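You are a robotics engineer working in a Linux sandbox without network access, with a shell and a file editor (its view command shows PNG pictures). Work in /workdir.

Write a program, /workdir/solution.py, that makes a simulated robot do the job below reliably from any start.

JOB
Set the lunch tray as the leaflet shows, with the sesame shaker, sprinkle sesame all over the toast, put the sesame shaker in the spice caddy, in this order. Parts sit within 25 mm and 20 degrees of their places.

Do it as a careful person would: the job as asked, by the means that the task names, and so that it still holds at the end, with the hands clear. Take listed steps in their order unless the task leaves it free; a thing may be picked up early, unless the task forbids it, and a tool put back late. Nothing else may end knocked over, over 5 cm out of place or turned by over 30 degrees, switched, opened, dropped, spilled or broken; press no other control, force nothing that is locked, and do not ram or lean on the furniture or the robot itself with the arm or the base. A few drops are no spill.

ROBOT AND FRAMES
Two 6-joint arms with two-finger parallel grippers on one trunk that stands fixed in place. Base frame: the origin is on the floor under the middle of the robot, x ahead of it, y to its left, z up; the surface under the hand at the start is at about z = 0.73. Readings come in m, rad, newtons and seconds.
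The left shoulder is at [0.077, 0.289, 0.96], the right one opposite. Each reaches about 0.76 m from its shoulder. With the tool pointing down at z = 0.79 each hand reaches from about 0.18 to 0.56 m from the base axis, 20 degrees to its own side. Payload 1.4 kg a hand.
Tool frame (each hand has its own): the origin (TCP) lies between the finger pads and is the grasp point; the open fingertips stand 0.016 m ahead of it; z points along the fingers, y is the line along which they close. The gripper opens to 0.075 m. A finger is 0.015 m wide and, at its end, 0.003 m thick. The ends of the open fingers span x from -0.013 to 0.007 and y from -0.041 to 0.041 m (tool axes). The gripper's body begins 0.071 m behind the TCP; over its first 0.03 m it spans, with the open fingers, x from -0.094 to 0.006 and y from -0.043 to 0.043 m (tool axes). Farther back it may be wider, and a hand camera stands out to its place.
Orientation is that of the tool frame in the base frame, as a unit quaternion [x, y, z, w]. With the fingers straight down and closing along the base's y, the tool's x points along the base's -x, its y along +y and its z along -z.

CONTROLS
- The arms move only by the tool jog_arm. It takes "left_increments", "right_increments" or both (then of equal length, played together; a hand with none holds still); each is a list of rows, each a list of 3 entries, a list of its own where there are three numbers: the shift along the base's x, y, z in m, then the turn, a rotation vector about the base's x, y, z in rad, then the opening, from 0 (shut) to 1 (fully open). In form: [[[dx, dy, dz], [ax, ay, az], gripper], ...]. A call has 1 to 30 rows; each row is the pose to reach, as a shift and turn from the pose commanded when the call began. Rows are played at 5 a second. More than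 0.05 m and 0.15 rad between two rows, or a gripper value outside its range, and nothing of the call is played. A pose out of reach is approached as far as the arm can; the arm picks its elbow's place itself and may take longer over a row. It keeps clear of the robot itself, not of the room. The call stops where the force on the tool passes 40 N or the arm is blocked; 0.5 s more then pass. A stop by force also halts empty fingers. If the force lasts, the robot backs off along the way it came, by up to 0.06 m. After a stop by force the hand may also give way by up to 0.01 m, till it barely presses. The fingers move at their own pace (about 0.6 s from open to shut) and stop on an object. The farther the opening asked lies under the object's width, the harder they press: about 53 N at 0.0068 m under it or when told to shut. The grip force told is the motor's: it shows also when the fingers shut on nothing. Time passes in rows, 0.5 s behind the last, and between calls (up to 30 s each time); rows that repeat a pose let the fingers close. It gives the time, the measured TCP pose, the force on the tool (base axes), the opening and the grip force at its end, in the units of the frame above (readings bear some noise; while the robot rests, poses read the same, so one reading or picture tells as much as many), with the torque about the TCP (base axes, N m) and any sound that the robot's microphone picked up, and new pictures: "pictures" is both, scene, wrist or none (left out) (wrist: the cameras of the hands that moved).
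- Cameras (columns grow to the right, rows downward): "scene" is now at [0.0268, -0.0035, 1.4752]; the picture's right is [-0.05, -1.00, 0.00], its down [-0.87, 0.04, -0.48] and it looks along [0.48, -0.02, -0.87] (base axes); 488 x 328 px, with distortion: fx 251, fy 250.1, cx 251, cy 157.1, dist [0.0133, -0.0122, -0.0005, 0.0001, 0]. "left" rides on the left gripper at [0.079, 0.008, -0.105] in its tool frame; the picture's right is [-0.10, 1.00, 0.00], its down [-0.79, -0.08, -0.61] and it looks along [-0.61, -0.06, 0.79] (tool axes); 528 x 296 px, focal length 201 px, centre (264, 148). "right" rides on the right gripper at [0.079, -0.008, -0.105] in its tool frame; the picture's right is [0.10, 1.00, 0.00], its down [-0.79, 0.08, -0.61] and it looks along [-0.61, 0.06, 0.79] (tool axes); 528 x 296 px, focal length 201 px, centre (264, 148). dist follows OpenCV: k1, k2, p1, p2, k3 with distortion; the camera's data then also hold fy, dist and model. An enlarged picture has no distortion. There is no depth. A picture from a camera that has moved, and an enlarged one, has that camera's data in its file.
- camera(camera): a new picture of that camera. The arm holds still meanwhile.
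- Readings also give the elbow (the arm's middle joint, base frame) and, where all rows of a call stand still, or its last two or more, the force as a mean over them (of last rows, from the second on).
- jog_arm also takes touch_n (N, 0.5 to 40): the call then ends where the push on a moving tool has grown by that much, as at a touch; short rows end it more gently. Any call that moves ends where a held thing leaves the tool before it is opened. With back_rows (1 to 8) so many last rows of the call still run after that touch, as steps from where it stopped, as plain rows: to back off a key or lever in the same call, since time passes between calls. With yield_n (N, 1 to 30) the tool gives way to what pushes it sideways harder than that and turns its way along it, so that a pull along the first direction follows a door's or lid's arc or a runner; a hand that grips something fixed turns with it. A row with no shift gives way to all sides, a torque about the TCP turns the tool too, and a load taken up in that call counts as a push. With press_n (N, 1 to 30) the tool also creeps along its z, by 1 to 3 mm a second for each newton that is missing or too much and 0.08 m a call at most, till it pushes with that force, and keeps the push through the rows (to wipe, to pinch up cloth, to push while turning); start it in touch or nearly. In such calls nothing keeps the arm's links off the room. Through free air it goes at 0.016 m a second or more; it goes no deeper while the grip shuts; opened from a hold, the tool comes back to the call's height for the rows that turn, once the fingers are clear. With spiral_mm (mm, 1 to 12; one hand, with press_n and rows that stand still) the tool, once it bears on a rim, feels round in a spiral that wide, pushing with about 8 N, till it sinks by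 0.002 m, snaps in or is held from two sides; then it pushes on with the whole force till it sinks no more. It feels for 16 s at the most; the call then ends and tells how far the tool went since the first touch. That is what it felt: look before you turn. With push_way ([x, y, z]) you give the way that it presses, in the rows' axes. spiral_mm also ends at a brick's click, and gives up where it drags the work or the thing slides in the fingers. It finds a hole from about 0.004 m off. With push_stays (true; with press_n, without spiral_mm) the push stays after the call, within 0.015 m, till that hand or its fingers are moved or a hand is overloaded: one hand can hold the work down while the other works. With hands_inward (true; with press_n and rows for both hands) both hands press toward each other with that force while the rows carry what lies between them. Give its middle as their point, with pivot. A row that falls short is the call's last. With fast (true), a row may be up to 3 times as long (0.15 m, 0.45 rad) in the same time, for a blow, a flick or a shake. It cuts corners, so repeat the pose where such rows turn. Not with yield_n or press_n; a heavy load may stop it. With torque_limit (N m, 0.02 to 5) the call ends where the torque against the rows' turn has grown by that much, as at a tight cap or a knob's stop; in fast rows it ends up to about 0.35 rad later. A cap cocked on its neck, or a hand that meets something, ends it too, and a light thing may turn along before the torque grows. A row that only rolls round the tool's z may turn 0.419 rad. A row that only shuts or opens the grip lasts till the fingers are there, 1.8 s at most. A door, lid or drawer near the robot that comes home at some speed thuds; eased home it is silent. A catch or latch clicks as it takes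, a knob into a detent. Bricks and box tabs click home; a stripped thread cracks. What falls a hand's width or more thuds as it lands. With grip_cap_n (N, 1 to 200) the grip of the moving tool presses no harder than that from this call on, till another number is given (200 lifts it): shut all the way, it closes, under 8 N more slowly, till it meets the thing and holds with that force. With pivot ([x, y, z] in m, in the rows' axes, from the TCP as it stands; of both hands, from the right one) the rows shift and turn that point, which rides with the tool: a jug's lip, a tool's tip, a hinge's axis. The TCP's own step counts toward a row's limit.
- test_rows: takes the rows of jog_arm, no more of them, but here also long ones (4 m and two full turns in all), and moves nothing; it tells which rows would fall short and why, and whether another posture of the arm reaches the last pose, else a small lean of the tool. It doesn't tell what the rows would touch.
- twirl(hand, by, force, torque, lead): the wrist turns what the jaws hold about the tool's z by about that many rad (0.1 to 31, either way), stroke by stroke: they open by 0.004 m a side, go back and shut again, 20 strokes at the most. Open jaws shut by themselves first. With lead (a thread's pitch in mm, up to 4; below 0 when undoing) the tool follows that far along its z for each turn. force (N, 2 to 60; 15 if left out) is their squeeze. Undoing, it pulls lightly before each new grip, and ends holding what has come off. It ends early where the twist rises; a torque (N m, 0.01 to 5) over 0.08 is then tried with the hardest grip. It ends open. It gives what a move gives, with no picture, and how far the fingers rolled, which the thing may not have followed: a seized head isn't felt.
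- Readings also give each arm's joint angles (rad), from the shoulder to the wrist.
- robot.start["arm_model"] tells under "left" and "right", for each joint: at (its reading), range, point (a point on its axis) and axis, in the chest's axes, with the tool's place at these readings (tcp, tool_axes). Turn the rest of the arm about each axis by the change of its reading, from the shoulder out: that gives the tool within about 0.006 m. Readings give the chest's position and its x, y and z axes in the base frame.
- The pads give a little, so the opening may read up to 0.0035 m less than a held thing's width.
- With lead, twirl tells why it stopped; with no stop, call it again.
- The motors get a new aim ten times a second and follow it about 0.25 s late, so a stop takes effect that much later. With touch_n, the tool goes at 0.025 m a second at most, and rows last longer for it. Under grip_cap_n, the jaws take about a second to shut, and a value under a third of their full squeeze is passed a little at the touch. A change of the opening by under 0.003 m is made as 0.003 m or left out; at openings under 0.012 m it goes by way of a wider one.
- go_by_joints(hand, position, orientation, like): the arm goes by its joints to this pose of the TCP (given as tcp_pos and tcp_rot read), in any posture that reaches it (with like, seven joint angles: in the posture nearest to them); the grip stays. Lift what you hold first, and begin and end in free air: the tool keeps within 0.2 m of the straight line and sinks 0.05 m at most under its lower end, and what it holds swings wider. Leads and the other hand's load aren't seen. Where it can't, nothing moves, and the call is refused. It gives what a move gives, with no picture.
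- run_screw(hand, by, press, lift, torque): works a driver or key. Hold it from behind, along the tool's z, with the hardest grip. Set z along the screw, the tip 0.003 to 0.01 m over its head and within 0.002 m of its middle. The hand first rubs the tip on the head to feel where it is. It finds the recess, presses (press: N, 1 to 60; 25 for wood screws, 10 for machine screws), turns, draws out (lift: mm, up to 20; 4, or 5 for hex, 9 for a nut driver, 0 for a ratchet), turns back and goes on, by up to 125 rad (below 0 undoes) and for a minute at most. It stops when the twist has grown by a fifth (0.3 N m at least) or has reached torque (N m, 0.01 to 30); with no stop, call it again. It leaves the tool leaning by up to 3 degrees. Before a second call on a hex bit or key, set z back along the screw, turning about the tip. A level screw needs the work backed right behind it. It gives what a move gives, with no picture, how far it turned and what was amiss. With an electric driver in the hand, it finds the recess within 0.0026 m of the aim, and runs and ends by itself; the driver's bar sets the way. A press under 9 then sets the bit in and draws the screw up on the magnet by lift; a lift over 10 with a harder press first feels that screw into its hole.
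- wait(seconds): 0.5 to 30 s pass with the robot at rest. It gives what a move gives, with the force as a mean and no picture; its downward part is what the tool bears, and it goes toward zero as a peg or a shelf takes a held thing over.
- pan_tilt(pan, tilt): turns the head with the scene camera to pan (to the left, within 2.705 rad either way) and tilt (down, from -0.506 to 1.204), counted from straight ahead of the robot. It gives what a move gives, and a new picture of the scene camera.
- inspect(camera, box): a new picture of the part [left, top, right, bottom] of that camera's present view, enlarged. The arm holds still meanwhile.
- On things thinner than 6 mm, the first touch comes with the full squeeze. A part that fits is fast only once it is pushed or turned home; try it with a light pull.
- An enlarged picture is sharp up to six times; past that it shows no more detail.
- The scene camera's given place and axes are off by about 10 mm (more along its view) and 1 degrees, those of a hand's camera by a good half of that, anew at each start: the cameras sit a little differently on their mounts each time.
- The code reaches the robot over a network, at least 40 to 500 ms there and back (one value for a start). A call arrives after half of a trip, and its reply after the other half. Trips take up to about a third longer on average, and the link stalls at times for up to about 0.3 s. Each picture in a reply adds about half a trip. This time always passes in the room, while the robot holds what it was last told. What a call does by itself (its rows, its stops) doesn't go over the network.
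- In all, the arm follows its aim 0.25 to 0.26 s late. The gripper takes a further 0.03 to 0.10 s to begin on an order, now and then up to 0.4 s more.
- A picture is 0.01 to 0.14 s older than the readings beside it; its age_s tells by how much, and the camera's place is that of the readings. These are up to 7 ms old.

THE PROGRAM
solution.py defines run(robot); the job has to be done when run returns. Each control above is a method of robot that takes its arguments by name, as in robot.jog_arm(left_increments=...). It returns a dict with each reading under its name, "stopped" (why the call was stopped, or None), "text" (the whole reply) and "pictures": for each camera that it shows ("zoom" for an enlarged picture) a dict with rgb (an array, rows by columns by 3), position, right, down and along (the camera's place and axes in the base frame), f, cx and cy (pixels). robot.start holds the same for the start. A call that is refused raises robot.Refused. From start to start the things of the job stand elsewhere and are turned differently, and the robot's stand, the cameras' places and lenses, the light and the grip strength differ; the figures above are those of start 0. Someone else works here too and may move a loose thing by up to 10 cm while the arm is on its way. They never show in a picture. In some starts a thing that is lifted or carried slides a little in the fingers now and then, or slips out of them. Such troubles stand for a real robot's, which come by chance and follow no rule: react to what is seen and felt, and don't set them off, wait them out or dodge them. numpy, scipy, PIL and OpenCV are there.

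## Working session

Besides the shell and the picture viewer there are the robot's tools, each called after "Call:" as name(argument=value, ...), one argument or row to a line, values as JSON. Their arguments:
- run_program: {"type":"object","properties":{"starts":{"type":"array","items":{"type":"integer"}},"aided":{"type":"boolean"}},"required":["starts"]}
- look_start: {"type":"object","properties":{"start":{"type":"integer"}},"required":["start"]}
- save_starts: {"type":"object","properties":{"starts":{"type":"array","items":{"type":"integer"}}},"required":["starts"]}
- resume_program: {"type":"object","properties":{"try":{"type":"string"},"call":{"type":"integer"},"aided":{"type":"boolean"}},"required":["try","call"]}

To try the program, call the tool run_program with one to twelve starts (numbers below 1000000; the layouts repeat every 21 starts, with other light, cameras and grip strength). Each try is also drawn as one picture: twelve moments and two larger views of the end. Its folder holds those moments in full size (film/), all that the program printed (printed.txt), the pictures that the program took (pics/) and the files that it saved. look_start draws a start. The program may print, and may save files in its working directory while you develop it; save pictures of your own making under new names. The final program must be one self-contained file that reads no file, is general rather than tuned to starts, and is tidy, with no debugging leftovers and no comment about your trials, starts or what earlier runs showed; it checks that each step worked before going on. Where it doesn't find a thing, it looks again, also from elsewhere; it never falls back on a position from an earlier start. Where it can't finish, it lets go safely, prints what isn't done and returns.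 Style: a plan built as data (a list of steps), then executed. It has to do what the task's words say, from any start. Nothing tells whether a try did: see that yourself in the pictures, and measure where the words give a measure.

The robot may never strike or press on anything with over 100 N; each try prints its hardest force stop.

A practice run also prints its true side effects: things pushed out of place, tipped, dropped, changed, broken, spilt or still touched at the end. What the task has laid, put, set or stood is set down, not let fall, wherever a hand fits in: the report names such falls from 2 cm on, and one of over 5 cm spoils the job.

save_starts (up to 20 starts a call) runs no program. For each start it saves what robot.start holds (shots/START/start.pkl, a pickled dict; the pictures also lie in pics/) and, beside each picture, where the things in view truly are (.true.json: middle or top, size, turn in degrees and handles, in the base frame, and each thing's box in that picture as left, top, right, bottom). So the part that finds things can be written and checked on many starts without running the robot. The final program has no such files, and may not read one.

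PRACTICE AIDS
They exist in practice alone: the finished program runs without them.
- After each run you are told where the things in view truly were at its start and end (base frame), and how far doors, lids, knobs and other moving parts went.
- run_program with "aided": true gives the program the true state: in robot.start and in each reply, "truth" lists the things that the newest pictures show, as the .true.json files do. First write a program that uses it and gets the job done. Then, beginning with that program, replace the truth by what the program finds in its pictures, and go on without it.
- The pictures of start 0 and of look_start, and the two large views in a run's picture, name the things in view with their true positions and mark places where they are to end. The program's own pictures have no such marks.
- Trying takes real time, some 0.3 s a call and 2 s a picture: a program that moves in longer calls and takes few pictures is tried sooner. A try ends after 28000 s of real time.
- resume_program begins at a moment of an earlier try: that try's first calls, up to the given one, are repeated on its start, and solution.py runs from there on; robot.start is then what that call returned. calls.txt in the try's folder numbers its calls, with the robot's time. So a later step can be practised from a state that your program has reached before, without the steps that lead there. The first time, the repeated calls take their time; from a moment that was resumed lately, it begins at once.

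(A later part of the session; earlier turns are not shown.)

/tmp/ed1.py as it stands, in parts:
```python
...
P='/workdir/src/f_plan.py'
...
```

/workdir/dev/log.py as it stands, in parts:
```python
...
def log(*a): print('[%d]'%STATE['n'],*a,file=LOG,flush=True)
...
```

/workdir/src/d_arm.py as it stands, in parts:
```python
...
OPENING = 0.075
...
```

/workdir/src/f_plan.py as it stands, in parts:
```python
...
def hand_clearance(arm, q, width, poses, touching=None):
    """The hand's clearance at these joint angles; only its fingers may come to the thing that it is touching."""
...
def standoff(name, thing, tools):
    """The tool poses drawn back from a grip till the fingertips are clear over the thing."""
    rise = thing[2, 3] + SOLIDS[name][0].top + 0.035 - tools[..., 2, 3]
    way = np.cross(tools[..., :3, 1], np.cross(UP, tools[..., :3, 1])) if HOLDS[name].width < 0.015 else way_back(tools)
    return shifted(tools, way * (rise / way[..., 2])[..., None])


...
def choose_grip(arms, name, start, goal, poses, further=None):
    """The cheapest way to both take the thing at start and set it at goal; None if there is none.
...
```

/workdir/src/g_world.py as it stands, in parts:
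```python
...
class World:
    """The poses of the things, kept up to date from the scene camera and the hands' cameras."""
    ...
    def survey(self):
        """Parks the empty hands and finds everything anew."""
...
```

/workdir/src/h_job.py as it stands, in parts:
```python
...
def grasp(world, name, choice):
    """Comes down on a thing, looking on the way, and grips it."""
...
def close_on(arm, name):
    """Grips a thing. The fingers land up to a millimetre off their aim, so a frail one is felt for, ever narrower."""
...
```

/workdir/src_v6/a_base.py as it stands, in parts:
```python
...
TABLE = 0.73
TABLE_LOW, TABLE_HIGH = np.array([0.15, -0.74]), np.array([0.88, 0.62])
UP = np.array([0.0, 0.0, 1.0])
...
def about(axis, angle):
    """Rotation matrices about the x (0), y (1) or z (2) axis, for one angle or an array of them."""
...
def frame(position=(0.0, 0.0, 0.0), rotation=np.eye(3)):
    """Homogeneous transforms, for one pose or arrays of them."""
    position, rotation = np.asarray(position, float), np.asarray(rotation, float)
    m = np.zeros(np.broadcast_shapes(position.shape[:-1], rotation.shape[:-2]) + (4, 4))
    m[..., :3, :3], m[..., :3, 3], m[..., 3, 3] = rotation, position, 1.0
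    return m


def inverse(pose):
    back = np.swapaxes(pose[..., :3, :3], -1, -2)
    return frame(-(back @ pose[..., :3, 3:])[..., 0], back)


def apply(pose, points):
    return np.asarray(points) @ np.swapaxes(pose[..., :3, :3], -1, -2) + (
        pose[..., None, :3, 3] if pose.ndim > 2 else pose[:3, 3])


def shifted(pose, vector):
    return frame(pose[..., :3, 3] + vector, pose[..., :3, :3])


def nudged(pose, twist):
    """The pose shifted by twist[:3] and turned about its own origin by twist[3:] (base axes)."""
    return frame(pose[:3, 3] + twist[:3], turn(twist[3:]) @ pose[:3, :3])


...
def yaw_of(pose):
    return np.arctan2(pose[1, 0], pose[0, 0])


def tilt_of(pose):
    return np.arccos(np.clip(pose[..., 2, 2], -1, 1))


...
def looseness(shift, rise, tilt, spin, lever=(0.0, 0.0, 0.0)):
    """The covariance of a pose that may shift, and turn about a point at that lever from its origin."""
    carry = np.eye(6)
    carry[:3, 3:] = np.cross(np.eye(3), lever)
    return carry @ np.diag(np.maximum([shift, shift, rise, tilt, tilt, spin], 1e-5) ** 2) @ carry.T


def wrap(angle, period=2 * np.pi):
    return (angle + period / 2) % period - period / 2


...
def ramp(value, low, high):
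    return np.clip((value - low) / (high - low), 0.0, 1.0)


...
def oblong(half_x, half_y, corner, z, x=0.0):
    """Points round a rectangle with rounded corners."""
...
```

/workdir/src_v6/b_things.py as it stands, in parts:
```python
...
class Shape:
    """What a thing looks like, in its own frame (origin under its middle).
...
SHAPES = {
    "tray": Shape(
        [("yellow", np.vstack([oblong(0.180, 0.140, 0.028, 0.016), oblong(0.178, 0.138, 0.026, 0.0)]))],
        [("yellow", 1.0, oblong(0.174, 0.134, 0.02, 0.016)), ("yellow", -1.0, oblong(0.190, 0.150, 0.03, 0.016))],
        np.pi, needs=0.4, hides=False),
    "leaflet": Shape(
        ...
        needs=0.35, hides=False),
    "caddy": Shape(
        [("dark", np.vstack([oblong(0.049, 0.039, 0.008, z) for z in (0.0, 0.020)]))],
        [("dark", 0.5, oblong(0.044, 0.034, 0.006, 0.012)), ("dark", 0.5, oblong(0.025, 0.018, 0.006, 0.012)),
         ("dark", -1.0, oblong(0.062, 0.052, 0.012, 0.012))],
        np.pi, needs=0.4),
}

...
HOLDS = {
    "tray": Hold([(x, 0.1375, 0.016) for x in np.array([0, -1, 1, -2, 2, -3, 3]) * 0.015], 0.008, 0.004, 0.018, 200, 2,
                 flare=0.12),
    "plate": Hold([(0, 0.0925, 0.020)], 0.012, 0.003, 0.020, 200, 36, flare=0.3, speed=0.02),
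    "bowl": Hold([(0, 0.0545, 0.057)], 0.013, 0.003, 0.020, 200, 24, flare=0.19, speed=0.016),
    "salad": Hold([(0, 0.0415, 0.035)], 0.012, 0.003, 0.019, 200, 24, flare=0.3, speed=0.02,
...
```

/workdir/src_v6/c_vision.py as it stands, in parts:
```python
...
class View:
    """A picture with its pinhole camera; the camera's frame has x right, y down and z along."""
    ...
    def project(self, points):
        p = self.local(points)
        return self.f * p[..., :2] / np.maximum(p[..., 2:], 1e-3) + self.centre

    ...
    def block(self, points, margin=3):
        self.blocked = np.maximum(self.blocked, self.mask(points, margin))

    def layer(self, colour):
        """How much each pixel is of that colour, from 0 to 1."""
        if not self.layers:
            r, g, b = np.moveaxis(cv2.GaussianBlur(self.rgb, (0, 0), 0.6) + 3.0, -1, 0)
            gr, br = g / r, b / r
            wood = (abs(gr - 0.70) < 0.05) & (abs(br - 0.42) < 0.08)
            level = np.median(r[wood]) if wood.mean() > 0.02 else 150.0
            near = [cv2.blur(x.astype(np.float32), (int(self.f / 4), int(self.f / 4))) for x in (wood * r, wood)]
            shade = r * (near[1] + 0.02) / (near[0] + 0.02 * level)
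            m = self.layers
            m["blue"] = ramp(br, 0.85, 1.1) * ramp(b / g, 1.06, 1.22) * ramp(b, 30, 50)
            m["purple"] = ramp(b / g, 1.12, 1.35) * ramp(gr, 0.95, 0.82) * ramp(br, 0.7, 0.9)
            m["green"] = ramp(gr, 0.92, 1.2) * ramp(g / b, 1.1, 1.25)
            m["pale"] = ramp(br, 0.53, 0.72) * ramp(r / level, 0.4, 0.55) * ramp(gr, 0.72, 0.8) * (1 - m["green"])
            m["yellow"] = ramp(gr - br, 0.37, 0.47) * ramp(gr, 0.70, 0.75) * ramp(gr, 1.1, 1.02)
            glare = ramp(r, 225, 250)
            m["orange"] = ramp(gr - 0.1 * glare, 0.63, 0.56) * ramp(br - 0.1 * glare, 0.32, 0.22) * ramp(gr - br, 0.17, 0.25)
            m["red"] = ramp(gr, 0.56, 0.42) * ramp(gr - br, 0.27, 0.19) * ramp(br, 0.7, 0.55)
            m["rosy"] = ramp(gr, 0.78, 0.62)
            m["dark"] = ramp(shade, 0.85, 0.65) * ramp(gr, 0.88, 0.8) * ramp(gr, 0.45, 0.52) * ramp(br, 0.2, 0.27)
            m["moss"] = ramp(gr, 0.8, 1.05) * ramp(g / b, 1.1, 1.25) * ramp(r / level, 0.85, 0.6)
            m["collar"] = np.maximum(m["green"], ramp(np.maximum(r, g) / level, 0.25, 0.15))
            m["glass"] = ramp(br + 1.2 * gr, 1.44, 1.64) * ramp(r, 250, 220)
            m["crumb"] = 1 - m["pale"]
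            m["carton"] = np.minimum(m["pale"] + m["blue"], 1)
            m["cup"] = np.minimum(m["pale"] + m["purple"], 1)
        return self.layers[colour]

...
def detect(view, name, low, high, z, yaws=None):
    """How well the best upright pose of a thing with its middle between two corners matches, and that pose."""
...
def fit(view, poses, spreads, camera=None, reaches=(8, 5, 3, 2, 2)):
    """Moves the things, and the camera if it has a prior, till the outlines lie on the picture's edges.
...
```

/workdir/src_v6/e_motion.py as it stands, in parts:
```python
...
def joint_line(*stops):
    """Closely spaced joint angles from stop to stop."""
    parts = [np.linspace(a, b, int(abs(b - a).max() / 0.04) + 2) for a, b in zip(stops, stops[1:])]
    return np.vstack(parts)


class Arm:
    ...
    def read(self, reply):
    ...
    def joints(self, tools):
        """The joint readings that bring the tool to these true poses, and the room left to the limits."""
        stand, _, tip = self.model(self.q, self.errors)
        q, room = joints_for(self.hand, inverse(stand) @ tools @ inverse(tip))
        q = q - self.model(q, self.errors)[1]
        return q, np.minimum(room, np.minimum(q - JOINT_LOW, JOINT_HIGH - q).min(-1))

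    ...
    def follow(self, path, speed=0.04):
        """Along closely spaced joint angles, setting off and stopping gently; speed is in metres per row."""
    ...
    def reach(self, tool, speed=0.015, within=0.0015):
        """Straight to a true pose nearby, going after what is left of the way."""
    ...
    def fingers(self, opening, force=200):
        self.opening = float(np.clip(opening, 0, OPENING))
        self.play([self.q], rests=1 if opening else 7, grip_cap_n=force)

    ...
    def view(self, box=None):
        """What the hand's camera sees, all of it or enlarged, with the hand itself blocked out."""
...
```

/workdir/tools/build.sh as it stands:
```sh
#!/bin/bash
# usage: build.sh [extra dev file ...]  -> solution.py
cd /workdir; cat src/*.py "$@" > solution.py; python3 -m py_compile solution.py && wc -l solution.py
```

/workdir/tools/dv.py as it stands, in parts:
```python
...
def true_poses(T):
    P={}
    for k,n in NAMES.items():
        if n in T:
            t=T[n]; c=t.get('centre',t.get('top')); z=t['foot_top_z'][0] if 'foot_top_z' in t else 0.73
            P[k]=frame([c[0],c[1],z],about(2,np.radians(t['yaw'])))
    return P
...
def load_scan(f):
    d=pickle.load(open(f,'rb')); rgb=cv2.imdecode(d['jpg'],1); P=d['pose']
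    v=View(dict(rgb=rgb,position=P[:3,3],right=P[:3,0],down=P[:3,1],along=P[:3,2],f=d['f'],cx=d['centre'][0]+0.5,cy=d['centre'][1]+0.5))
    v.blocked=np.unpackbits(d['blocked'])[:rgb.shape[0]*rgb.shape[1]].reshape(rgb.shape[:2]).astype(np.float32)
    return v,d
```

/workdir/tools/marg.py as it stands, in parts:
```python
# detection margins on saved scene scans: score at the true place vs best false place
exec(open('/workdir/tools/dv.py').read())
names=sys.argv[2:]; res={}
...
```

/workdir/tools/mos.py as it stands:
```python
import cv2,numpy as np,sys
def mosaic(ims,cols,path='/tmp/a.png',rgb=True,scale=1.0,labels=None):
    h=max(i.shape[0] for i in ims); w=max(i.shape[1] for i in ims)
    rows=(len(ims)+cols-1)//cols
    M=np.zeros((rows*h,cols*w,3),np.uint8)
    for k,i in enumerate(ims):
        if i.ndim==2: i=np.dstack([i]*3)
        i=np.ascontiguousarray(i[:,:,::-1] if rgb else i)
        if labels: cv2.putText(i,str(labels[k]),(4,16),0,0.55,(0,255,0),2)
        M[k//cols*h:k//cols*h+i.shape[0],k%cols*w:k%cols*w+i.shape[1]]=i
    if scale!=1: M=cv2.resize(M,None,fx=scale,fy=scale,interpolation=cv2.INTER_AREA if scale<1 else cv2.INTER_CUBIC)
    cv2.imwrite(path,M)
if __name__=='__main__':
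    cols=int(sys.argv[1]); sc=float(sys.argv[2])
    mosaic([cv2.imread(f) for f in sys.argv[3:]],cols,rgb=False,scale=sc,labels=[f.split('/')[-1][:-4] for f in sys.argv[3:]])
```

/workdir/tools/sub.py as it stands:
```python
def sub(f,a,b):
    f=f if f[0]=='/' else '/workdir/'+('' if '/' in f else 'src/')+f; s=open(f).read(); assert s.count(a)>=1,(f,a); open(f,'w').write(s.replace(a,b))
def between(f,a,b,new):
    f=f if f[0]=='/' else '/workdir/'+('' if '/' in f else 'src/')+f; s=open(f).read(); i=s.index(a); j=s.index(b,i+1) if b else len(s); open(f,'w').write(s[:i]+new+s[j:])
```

View /tmp/a.png

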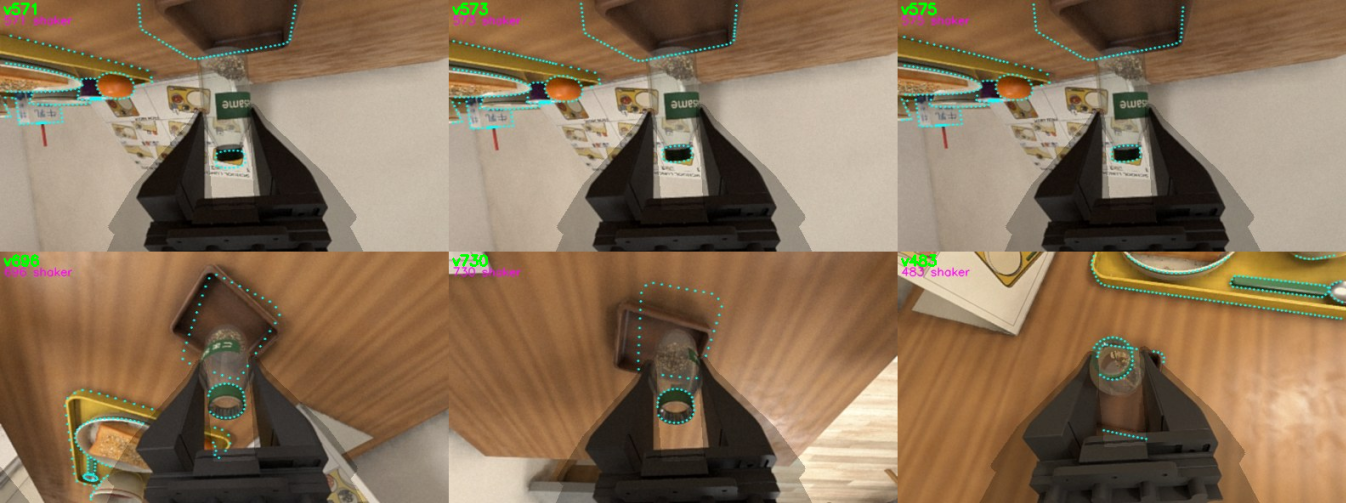

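```bash
cd /workdir; cat > /tmp/t3.py <<'E'
exec(open('/workdir/tools/dv.py').read())
ims=[];lab=[]
for d in sorted(glob.glob('/workdir/runs/050_start*')):
    v,D=load_scan(sorted(glob.glob(d+'/s0*.pkl'))[0]); P=D['poses']; T=true_poses(D['truth']); c=P['caddy']
    u=v.project(c[:3,3]+0.01*UP); k=3
    cut=lambda im: cv2.resize(cv2.getRectSubPix(im,(88,80),tuple(u)),None,fx=k,fy=k,interpolation=cv2.INTER_CUBIC)
    im=cut(np.clip(v.rgb*1.4,0,255).astype(np.uint8)); im2=np.dstack([cut((v.layer('dark')*255).astype(np.uint8))]*3)
    cv2.polylines(im2,[cv2.convexHull(np.int32((v.project(apply(c,SHAPES['caddy'].points))-u+[44,40])*k))],True,(255,0,0),1)
    ns=[n for n in ('plate','bowl','tray','salad','milk','shaker') if n in T]
    A=np.array([P[n][:2,3]@[1,1j] for n in ns]); B=np.array([T[n][:2,3]@[1,1j] for n in ns]); s=np.linalg.lstsq(np.c_[A,np.ones(len(A))],B,rcond=None)[0]
    e=(c[:2,3]@[1,1j]*s[0]+s[1]-T['caddy'][:2,3]@[1,1j])*1000
    ims.append(np.vstack([im,im2])); lab.append('%s %.0f %.0f %.0fd'%(d.split('start')[1],e.real,e.imag,np.degrees(wrap(yaw_of(c)-yaw_of(T['caddy']),np.pi))))
mosaic(ims,5,labels=lab)
E
python3 /tmp/t3.py
```

```text
(no output)
```

View /tmp/a.png

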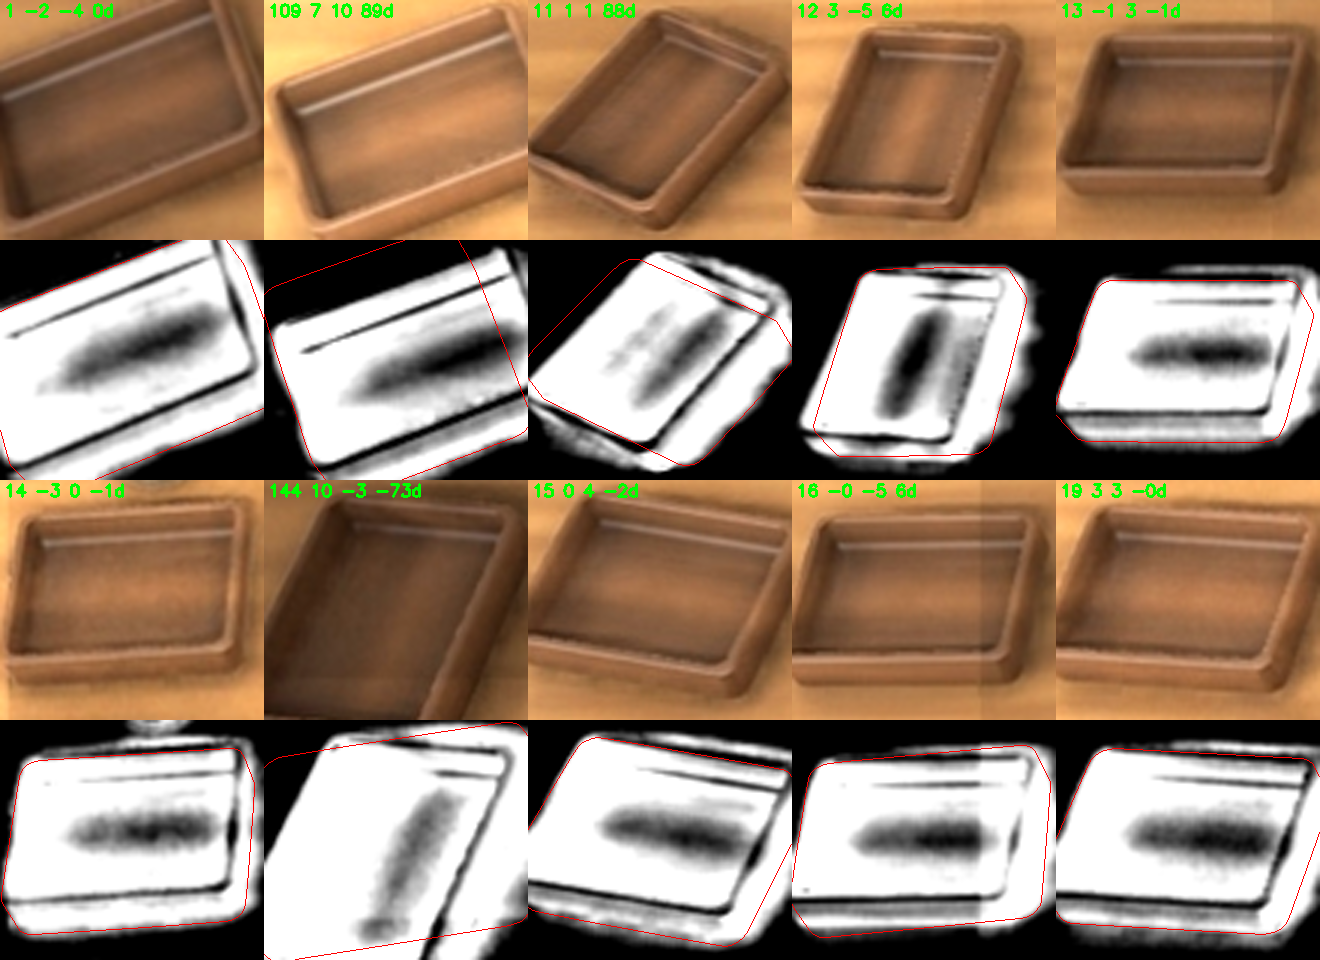

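```bash
cd /workdir; cat > /tmp/t3.py <<'E'
exec(open('/workdir/tools/dv.py').read())
ims=[];lab=[]
for d in sorted(glob.glob('/workdir/runs/050_start*')):
    v,D=load_scan(sorted(glob.glob(d+'/s0*.pkl'))[0]); P=D['poses']; T=true_poses(D['truth']); c=P['caddy']
    print(d[-4:],{k:D['truth'][k] .get('size') for k in D['truth'] if 'caddy' in k},v.f)
    u=v.project(c[:3,3]+0.01*UP); k=2
    cut=lambda im: cv2.resize(cv2.getRectSubPix(im,(130,110),tuple(u)),None,fx=k,fy=k,interpolation=cv2.INTER_CUBIC)
    r,g,b=np.moveaxis(cv2.GaussianBlur(v.rgb,(0,0),0.8)+3,-1,0)
    f=lambda x,a,b_: np.dstack([cut((ramp(x,a,b_)*255).astype(np.uint8))]*3)
    ims.append(np.vstack([f(g/r,0.76,0.6),f((g-b)/(r-b+1),0.58,0.3)])); lab.append(d.split('start')[1])
mosaic(ims,5,labels=lab)
E
python3 /tmp/t3.py
```

```text
art1 {'caddy': [0.09, 0.07], 'spice caddy': [0.1, 0.08, 0.022]} 718.3
t109 {'caddy': [0.09, 0.07], 'spice caddy': [0.1, 0.08, 0.022]} 767.6
rt11 {'caddy': [0.09, 0.07]} 634.7
rt12 {'caddy': [0.09, 0.07], 'spice caddy': [0.1, 0.08, 0.022]} 576.0
rt13 {'caddy': [0.09, 0.07], 'spice caddy': [0.1, 0.08, 0.022]} 606.1
rt14 {'spice caddy': [0.1, 0.08, 0.022], 'caddy': [0.09, 0.07]} 671.2
t144 {'caddy': [0.09, 0.07], 'spice caddy': [0.1, 0.08, 0.022]} 756.2
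rt15 {'caddy': [0.09, 0.07], 'spice caddy': [0.1, 0.08, 0.022]} 715.1
rt16 {'caddy': [0.09, 0.07], 'spice caddy': [0.1, 0.08, 0.022]} 721.5
rt19 {'caddy': [0.09, 0.07], 'spice caddy': [0.1, 0.08, 0.022]} 713.5/tmp/t3.py:10: RuntimeWarning: divide by zero encountered in divide
  ims.append(np.vstack([f(g/r,0.76,0.6),f((g-b)/(r-b+1),0.58,0.3)])); lab.append(d.split('start')[1])
```

View /tmp/a.png

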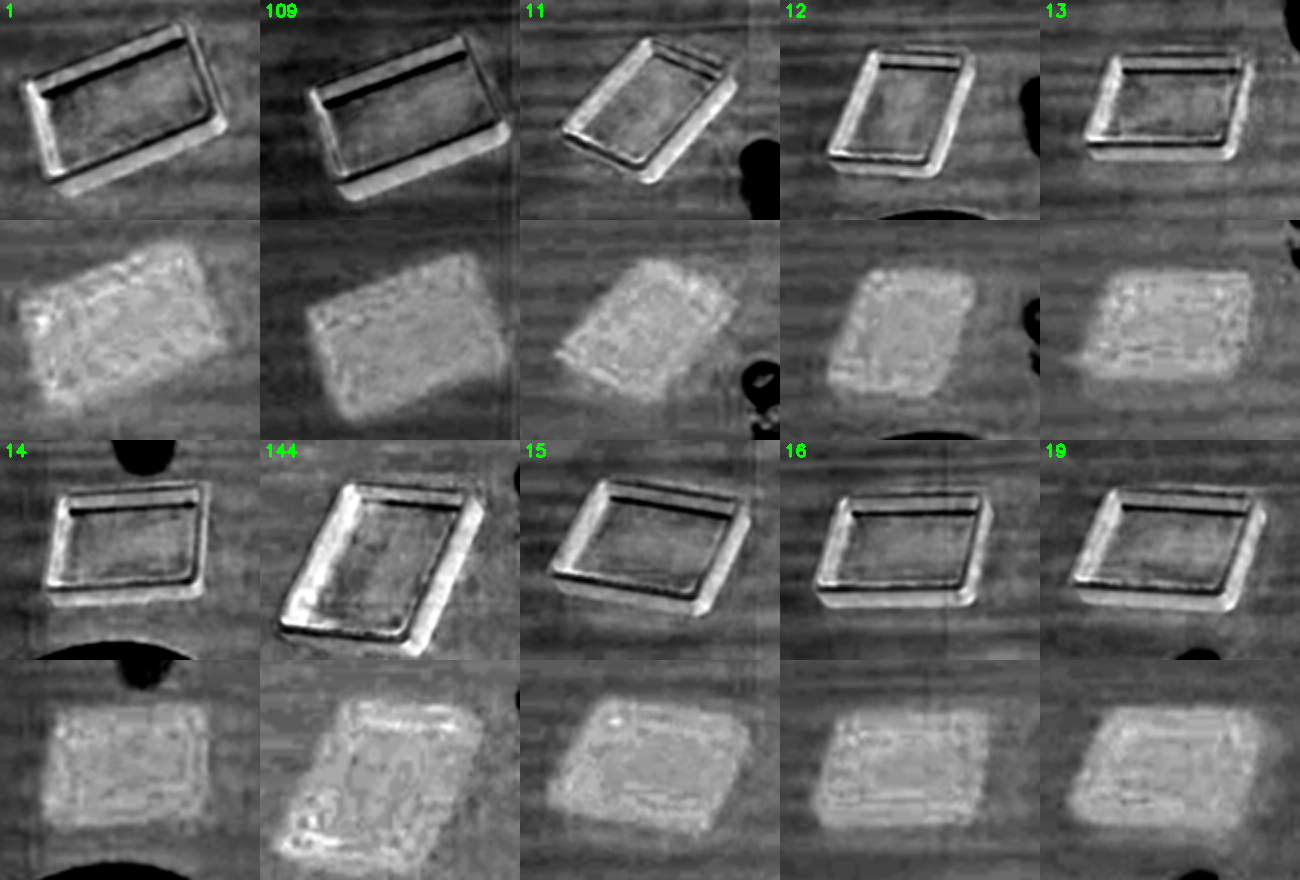

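```bash
cd /workdir; cat > /tmp/e4.py <<'E'
exec(open('/workdir/tools/sub.py').read())
sub('c_vision.py','''            level = np.median(r[wood]) if wood.mean() > 0.02 else 150.0
            near = [cv2.blur(x.astype(np.float32), (int(self.f / 4), int(self.f / 4))) for x in (wood * r, wood)]
            shade = r * (near[1] + 0.02) / (near[0] + 0.02 * level)
''','''            hue = (g - b) / np.maximum(r - b, 1)
            level, tint = (np.median(r[wood]), np.median(hue[wood])) if wood.mean() > 0.02 else (150.0, 0.49)
''')
sub('c_vision.py','''m["dark"] = ramp(shade, 0.85, 0.65) * ramp(gr, 0.88, 0.8) * ramp(gr, 0.45, 0.52) * ramp(br, 0.2, 0.27)''',
 '''m["walnut"] = ramp(tint - hue, 0.015, 0.075) * ramp(r / level, 1.1, 0.9) * ramp(gr, 0.45, 0.52) * ramp(br, 0.7, 0.6)''')
between('b_things.py','    "caddy": Shape(','        np.pi, needs=0.4),\n}','''    "caddy": Shape(
        [("walnut", np.vstack([oblong(0.050, 0.040, 0.006, z) for z in (0.0, 0.021)]))],
        [("walnut", 0.8, oblong(0.046, 0.036, 0.006, 0.012)), ("walnut", 0.2, oblong(0.030, 0.022, 0.006, 0.012)),
         ("walnut", -1.0, oblong(0.058, 0.048, 0.010, 0.012))],
''')
E
python3 /tmp/e4.py; cat > /tmp/t4.py <<'E'
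exec(open('/workdir/tools/dv.py').read())
for d in sorted(glob.glob('/workdir/runs/050_start*')+glob.glob('/workdir/runs/048_start*')):
    s=''; fs=sorted(glob.glob(d+'/s[0-9]*.pkl'))
    for f in (fs[0],fs[len(fs)//2],fs[-1]):
        v,D=load_scan(f); P=D['poses']; T=true_poses(D['truth'])
        for n in ('leaflet','plate','bowl','milk','jelly','mandarin','salad','spoon','straw'):
            if n in P: v.block(apply(P[n],SHAPES[n].points),0)
        sc,c=detect(v,'caddy',TABLE_LOW,TABLE_HIGH,TABLE)
        v,_=load_scan(f)
        Q={k:p for k,p in P.items() if k in SHAPES and k not in('leaflet','toast')}; Q['caddy']=c
        Q,seen,_=fit(v,Q,{'caddy':looseness(0.008,0,0,0.1)}); c=Q['caddy']
        ns=[n for n in ('plate','bowl','tray','salad','milk','mandarin','jelly') if n in T and n in P]
        if f==fs[0]:
            A=np.array([P[n][:2,3]@[1,1j] for n in ns]); B=np.array([T[n][:2,3]@[1,1j] for n in ns]); S=np.linalg.lstsq(np.c_[A,np.ones(len(A))],B,rcond=None)[0]
        if 'caddy' not in T: continue
        e=(c[:2,3]@[1,1j]*S[0]+S[1]-T['caddy'][:2,3]@[1,1j])*1000
        s+=' | %.2f %.2f (%3.0f %3.0f %3.0fd)'%(sc,seen['caddy'][0],e.real,e.imag,np.degrees(wrap(yaw_of(c)+np.angle(S[0])-yaw_of(T['caddy']),np.pi)))
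    print(d[-12:],s)
E
python3 /tmp/t4.py
cat > /tmp/t5.py <<'E'
exec(open('/workdir/tools/dv.py').read())
ims=[]
for f in ['050_start144/v571','050_start144/v696','050_start14/v483','050_start13/v370','050_start109/v571','050_start1/v617','050_start15/v476','050_start1/v704']:
    rgb=cv2.imread('/workdir/runs/'+f+'.jpg')[...,::-1]
    v=View(dict(rgb=rgb,position=[0,0,0],right=[1,0,0],down=[0,1,0],along=[0,0,1],f=201,cx=264,cy=148))
    ims.append(np.vstack([rgb,np.dstack([np.uint8(255*v.layer('walnut'))]*3)]))
mosaic(ims,4,scale=0.63)
E
python3 /tmp/t5.py
```

```text
/048_start11  | 0.73 0.71 (  1   1  -3d) | 0.76 0.84 (  2   1  -1d) | 0.62 0.63 (  2   1  -0d)
/048_start14  | 0.79 0.75 (  1  -0  -1d) | 0.82 0.79 (  1  -0  -1d) | 0.72 0.58 ( -1  -0  -1d)
/048_start16  | 0.79 0.65 ( -0  -5   0d) | 0.82 0.63 ( -0  -5   0d) | 0.83 0.69 (  1  -4   2d)
/048_start17  | 0.77 0.74 (  2  -1  -0d) | 0.79 0.79 (  2  -1   0d) | 0.72 0.62 (  2  -1   1d)
s/048_start2  | 0.78 0.70 (  0  -1   0d) | 0.77 0.82 (  0   0   2d) | 0.66 0.76 (  1  -0   1d)
s/048_start3  | 0.79 0.66 (  1  -2  -0d) | 0.81 0.72 (  0  -3   0d) | 0.65 0.72 (  1  -3   0d)
s/048_start7  | 0.67 0.70 (  2   1  -0d) | 0.73 0.62 (  1   3   1d) | 0.53 0.50 (  1   1   0d)
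s/048_start9  | 0.68 0.64 (  2   1   1d) | 0.75 0.50 ( -0   1   2d) | 0.62 0.52 (  2  -1   0d)
s/050_start1  | 0.78 0.54 ( -0  -2   2d) | 0.82 0.61 (  0  -2   2d) | 0.68 0.64 (  1  -1   1d)
050_start109  | 0.81 0.58 (  1  -5  -2d) | 0.78 0.63 ( -0  -5  -3d) | 0.68 0.63 (  2  -3  -1d)
/050_start11  | 0.76 0.80 (  2   0  -0d) | 0.71 0.84 (  1   1  -0d) | 0.63 0.65 (  2   1  -1d)
/050_start12  | 0.85 0.64 (  2  -1   2d) | 0.72 0.55 (  3  -3  -0d) | 0.71 0.60 (  2  -3   0d)
/050_start13  | 0.76 0.94 (  4   2  -0d) | 0.75 0.94 (  3   2  -0d) | 0.76 0.92 (  3   2   0d)
/050_start14  | 0.79 0.77 (  0  -1   1d) | 0.78 0.75 ( -1  -0  -0d) | 0.69 0.64 (  1  -1  -0d)
050_start144  | 0.75 0.55 ( -4  -5   0d) | 0.72 0.37 ( -0  -4  -4d) | 0.55 0.52 (  0  -1  -2d)
/050_start15  | 0.77 0.89 (  3   3  -0d) | 0.77 0.85 (  3   3  -1d) | 0.58 0.73 (  4   3  -0d)
/050_start16  | 0.80 0.69 (  0  -5   0d) | 0.81 0.56 (  0  -5  -0d) | 0.66 0.69 (  1  -4   1d)
/050_start19  | 0.75 0.93 (  3   2   1d) | 0.72 0.96 (  3   2   1d) | 0.61 0.85 (  3   2   1d)
```

View /tmp/a.png

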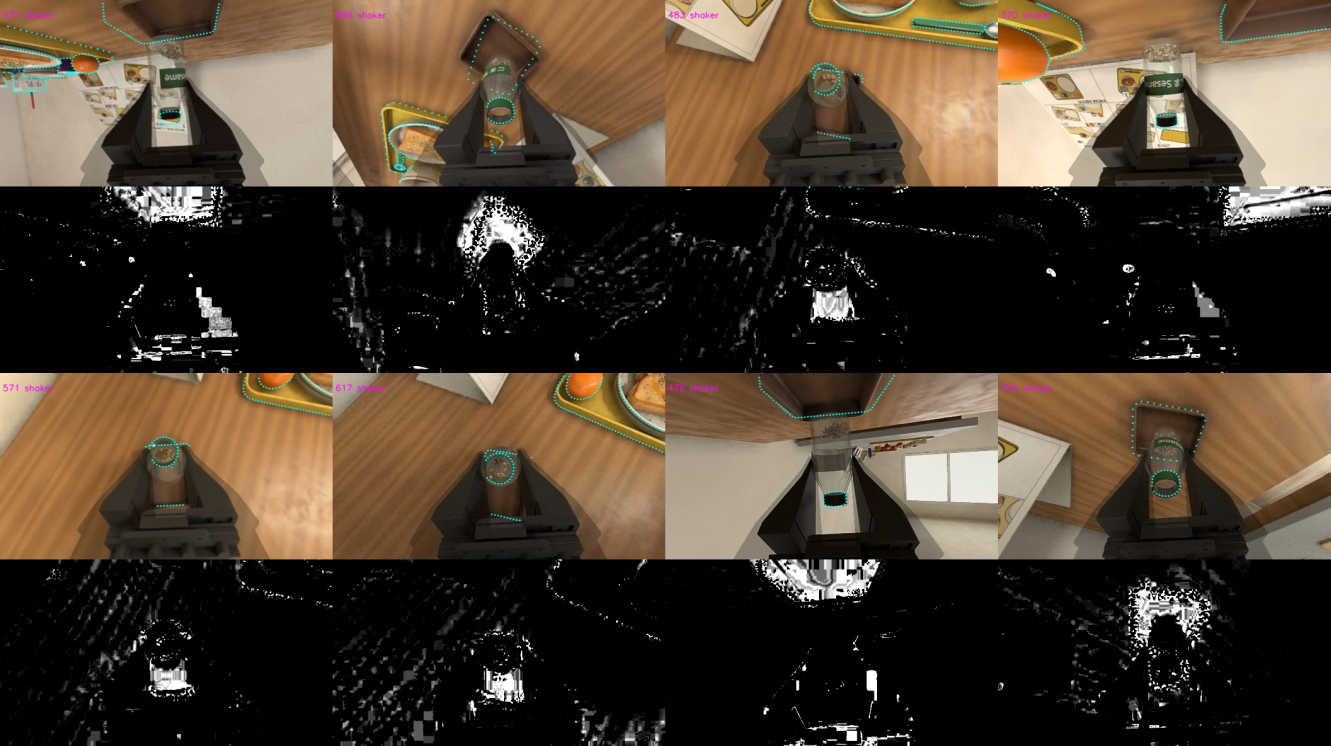

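```bash
cd /workdir; cat > dev/t_hold.py <<'E'

# ---- dev: pictures of held things with known in-hand changes
import os
RNG=np.random.default_rng(int.from_bytes(os.urandom(4),'little'))
HOLDS['shaker']=HOLDS['shaker']._replace(force=200)
def _run0(robot):
    w=World(robot); w.survey(); data=[]
    for name,test in (('shaker',lambda a,g:(g@a.mount)[2,3]>0.15 and tilt_of(g)<2.4),('shaker',lambda a,g:(g@a.mount)[2,3]<0.08),('milk',lambda a,g:tilt_of(g)<2.9)):
        c=choose_grip(w.arms,name,w.poses[name],None,w.poses,lambda a,g: 0 if test(a,g) else np.inf)
        if c is None: log('no grip',name); continue
        arm=c.arm
        try:
            grasp(w,name,c); thing=w.poses[name]; grip0=inverse(thing)@arm.tool; rec=dict(name=name,mount=arm.mount,grip=grip0,views=[]); data.append(rec)
            for k in range(7):
                grip=inverse(thing)@arm.tool; down=arm.tool
                up=shifted(down,(0.012 if k==0 else RNG.uniform(0.012,0.05))*UP)
                if k: 
                    up=nudged(up,np.r_[0,0,0,0,0,RNG.uniform(-0.3,0.3)])
                    if arm.joints(up)[1]<0.05: up=shifted(down,0.02*UP)
                arm.reach(up,0.012,0.004); v=arm.view()
                rec['views'].append(dict(rgb=v.rgb.astype(np.uint8),blocked=np.packbits(v.blocked>0),pose=v.pose,f=v.f,centre=v.centre,grip=grip,tool=arm.tool,width=arm.width))
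                arm.reach(shifted(down,0.008*UP),0.012,0.004); arm.reach(down,0.005); arm.fingers(HOLDS[name].opening)
                if k==6: break
                for _ in range(200):
                    swing=RNG.uniform(-0.45,0.45)*(k%3!=2)*(1 if name=='shaker' else 0.4); slide=RNG.uniform(0,0.018)*(k%3!=0); side=RNG.uniform(-0.006,0.006)*(k>2)
                    t=thing@grip0; t=shifted(t,slide*UP+side*np.cross(t[:3,1],UP))@frame(rotation=about(1,swing))
                    q,room=arm.joints(t)
                    if room>0.05 and hand_clearance(arm,q[None],HOLDS[name].opening,w.poses,name)[0]>0.003: break
                else: break
                arm.reach(t,0.01); close_on(arm,name)
            arm.follow(joint_line(arm.q,arm.joints(standoff(name,thing,arm.tool))[0]),0.012)
        except Trouble as t:
            print(t); arm.fingers(OPENING)
        pickle.dump(data,open('hold.pkl','wb')); w.survey()
E
tools/build.sh dev/log.py dev/t_hold.py
```

```text
2273 solution.py
```

Call:
run_program(
  starts=[109,144,13,15],
  aided=true,
)

```text
start 109: the program ran to its end; ended at 466 s after 218 calls; force stops 0; side effects: none; picture: runs/051_start109/film.png
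truly, at the start (base frame, m): lunch tray middle [0.389, -0.055, 0.738], turned -88.0 degrees; toast plate middle [0.355, 0.279, 0.74], turned -99.0 degrees; goulash bowl middle [0.324, -0.332, 0.758], turned -69.0 degrees; sprout salad dish middle [0.461, -0.328, 0.747], turned -88.0 degrees; small milk pack middle [0.447, -0.452, 0.766], turned 172.0 degrees; mandarin middle [0.352, -0.597, 0.75], turned 27.0 degrees; grape jelly cup middle [0.609, -0.509, 0.747], turned -65.0 degrees; school spoon middle [0.528, -0.474, 0.746], turned -100.0 degrees; drinking straw middle [0.546, -0.314, 0.797], turned -84.0 degrees; sesame shaker middle [0.599, 0.219, 0.773], turned 116.0 degrees; honey toast middle [0.356, 0.279, 0.743]; caddy top [0.605, 0.329, 0.735], turned -66.0 degrees; spoon rest middle [0.529, -0.466, 0.736], turned -100.0 degrees; straw holder middle [0.545, -0.314, 0.747], turned -84.0 degrees
truly, at the end (base frame, m): lunch tray middle [0.389, -0.055, 0.738], turned -88.0 degrees; toast plate middle [0.355, 0.279, 0.74], turned -99.0 degrees; goulash bowl middle [0.324, -0.332, 0.758], turned -69.0 degrees; sprout salad dish middle [0.461, -0.328, 0.747], turned -88.0 degrees; small milk pack middle [0.448, -0.454, 0.766], turned 173.0 degrees; mandarin middle [0.352, -0.597, 0.75], turned 27.0 degrees; grape jelly cup middle [0.609, -0.509, 0.747], turned -65.0 degrees; school spoon middle [0.528, -0.474, 0.746], turned -100.0 degrees; drinking straw middle [0.546, -0.314, 0.797], turned -84.0 degrees; sesame shaker middle [0.594, 0.223, 0.773], turned 111.0 degrees; honey toast middle [0.356, 0.279, 0.743]; caddy top [0.605, 0.329, 0.735], turned -66.0 degrees
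the shaker isn't where it was

start 144: the program ran to its end; ended at 312 s after 160 calls; force stops 0; side effects: none; picture: runs/051_start144/film.png
truly, at the start (base frame, m): lunch tray middle [0.44, 0.08, 0.738], turned -91.0 degrees; toast plate middle [0.299, 0.442, 0.74], turned -91.0 degrees; goulash bowl middle [0.361, -0.423, 0.758], turned -49.0 degrees; sprout salad dish middle [0.326, -0.218, 0.747], turned -127.0 degrees; small milk pack middle [0.663, -0.188, 0.766], turned -84.0 degrees; mandarin middle [0.213, -0.4, 0.75], turned 76.0 degrees; grape jelly cup middle [0.21, -0.307, 0.747], turned 51.0 degrees; school spoon middle [0.537, -0.327, 0.746], turned -93.0 degrees; drinking straw middle [0.569, -0.172, 0.797], turned -102.0 degrees; sesame shaker middle [0.476, 0.335, 0.773], turned -176.0 degrees; honey toast middle [0.3, 0.441, 0.743]; caddy top [0.472, 0.452, 0.735], turned 169.0 degrees; spoon rest middle [0.538, -0.319, 0.736], turned -93.0 degrees
truly, at the end (base frame, m): lunch tray middle [0.44, 0.08, 0.738], turned -91.0 degrees; toast plate middle [0.299, 0.442, 0.74], turned -91.0 degrees; goulash bowl middle [0.361, -0.423, 0.758], turned -49.0 degrees; sprout salad dish middle [0.326, -0.218, 0.747], turned -127.0 degrees; small milk pack middle [0.666, -0.188, 0.766], turned -83.0 degrees; mandarin middle [0.213, -0.4, 0.75], turned 76.0 degrees; grape jelly cup middle [0.21, -0.307, 0.747], turned 51.0 degrees; school spoon middle [0.537, -0.327, 0.746], turned -93.0 degrees; drinking straw middle [0.569, -0.172, 0.797], turned -102.0 degrees; sesame shaker middle [0.475, 0.343, 0.773], turned -172.0 degrees; honey toast middle [0.3, 0.441, 0.743]; caddy top [0.472, 0.452, 0.735], turned 169.0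 degrees; spice caddy middle [0.472, 0.452, 0.741], turned 169.0 degrees
the shaker isn't where it was
the left arm was stopped: stopped in row 7 (left hand): the arm was blocked; the commanded pose is now the measured one

start 13: the program ran to its end; ended at 355 s after 167 calls; force stops 0; side effects: none; picture: runs/051_start13/film.png
truly, at the start (base frame, m): lunch tray middle [0.414, -0.006, 0.738], turned -83.0 degrees; toast plate middle [0.292, 0.313, 0.74], turned -90.0 degrees; goulash bowl middle [0.281, -0.298, 0.758], turned -85.0 degrees; sprout salad dish middle [0.415, -0.265, 0.747], turned -90.0 degrees; small milk pack middle [0.311, -0.498, 0.766], turned 139.0 degrees; mandarin middle [0.213, -0.501, 0.75], turned -58.0 degrees; grape jelly cup middle [0.675, -0.297, 0.747], turned 125.0 degrees; school spoon middle [0.439, -0.431, 0.746], turned -83.0 degrees; drinking straw middle [0.534, -0.264, 0.797], turned -61.0 degrees; sesame shaker middle [0.573, 0.237, 0.773], turned -110.0 degrees; honey toast middle [0.292, 0.313, 0.743]; caddy top [0.528, 0.344, 0.735], turned -94.0 degrees; straw holder middle [0.534, -0.264, 0.747], turned -61.0 degrees; spoon rest middle [0.438, -0.423, 0.736], turned -83.0 degrees
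truly, at the end (base frame, m): lunch tray middle [0.414, -0.006, 0.738], turned -83.0 degrees; toast plate middle [0.292, 0.313, 0.74], turned -90.0 degrees; goulash bowl middle [0.281, -0.298, 0.758], turned -85.0 degrees; sprout salad dish middle [0.415, -0.265, 0.747], turned -90.0 degrees; small milk pack middle [0.313, -0.496, 0.766], turned 122.0 degrees; mandarin middle [0.213, -0.501, 0.75], turned -58.0 degrees; grape jelly cup middle [0.675, -0.297, 0.747], turned 125.0 degrees; school spoon middle [0.439, -0.431, 0.746], turned -83.0 degrees; drinking straw middle [0.534, -0.264, 0.797], turned -61.0 degrees; sesame shaker middle [0.575, 0.231, 0.773], turned -112.0 degrees; honey toast middle [0.292, 0.313, 0.743]; caddy top [0.528, 0.344, 0.735], turned -94.0 degrees
the shaker isn't where it was
the right arm was stopped: stopped in row 5 (right hand): the held thing left the tool; the commanded pose is now the measured one

start 15: the program ran to its end; ended at 418 s after 214 calls; force stops 0; side effects: none; picture: runs/051_start15/film.png
truly, at the start (base frame, m): lunch tray middle [0.422, -0.061, 0.738], turned -87.0 degrees; toast plate middle [0.368, 0.256, 0.74], turned -99.0 degrees; goulash bowl middle [0.335, -0.362, 0.758], turned -92.0 degrees; sprout salad dish middle [0.463, -0.319, 0.747], turned -89.0 degrees; small milk pack middle [0.681, -0.381, 0.766], turned 124.0 degrees; mandarin middle [0.365, -0.495, 0.75], turned -142.0 degrees; grape jelly cup middle [0.465, -0.538, 0.747], turned 110.0 degrees; school spoon middle [0.582, -0.471, 0.746], turned -78.0 degrees; drinking straw middle [0.554, -0.3, 0.797], turned -114.0 degrees; sesame shaker middle [0.521, 0.208, 0.773], turned 37.0 degrees; honey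 toast middle [0.368, 0.255, 0.743]; caddy top [0.578, 0.346, 0.735], turned -104.0 degrees; spoon rest middle [0.58, -0.463, 0.736], turned -78.0 degrees; straw holder middle [0.554, -0.3, 0.747], turned -114.0 degrees
truly, at the end (base frame, m): lunch tray middle [0.422, -0.061, 0.738], turned -87.0 degrees; toast plate middle [0.368, 0.256, 0.74], turned -99.0 degrees; goulash bowl middle [0.335, -0.362, 0.758], turned -92.0 degrees; sprout salad dish middle [0.463, -0.319, 0.747], turned -89.0 degrees; small milk pack middle [0.678, -0.376, 0.766], turned 123.0 degrees; mandarin middle [0.365, -0.495, 0.75], turned -142.0 degrees; grape jelly cup middle [0.465, -0.538, 0.747], turned 110.0 degrees; school spoon middle [0.582, -0.471, 0.746], turned -78.0 degrees; drinking straw middle [0.554, -0.3, 0.797], turned -114.0 degrees; sesame shaker middle [0.535, 0.21, 0.773], turned 40.0 degrees; honey toast middle [0.368, 0.255, 0.743]; caddy top [0.578, 0.346, 0.735], turned -104.0 degrees
the shaker isn't where it was
```

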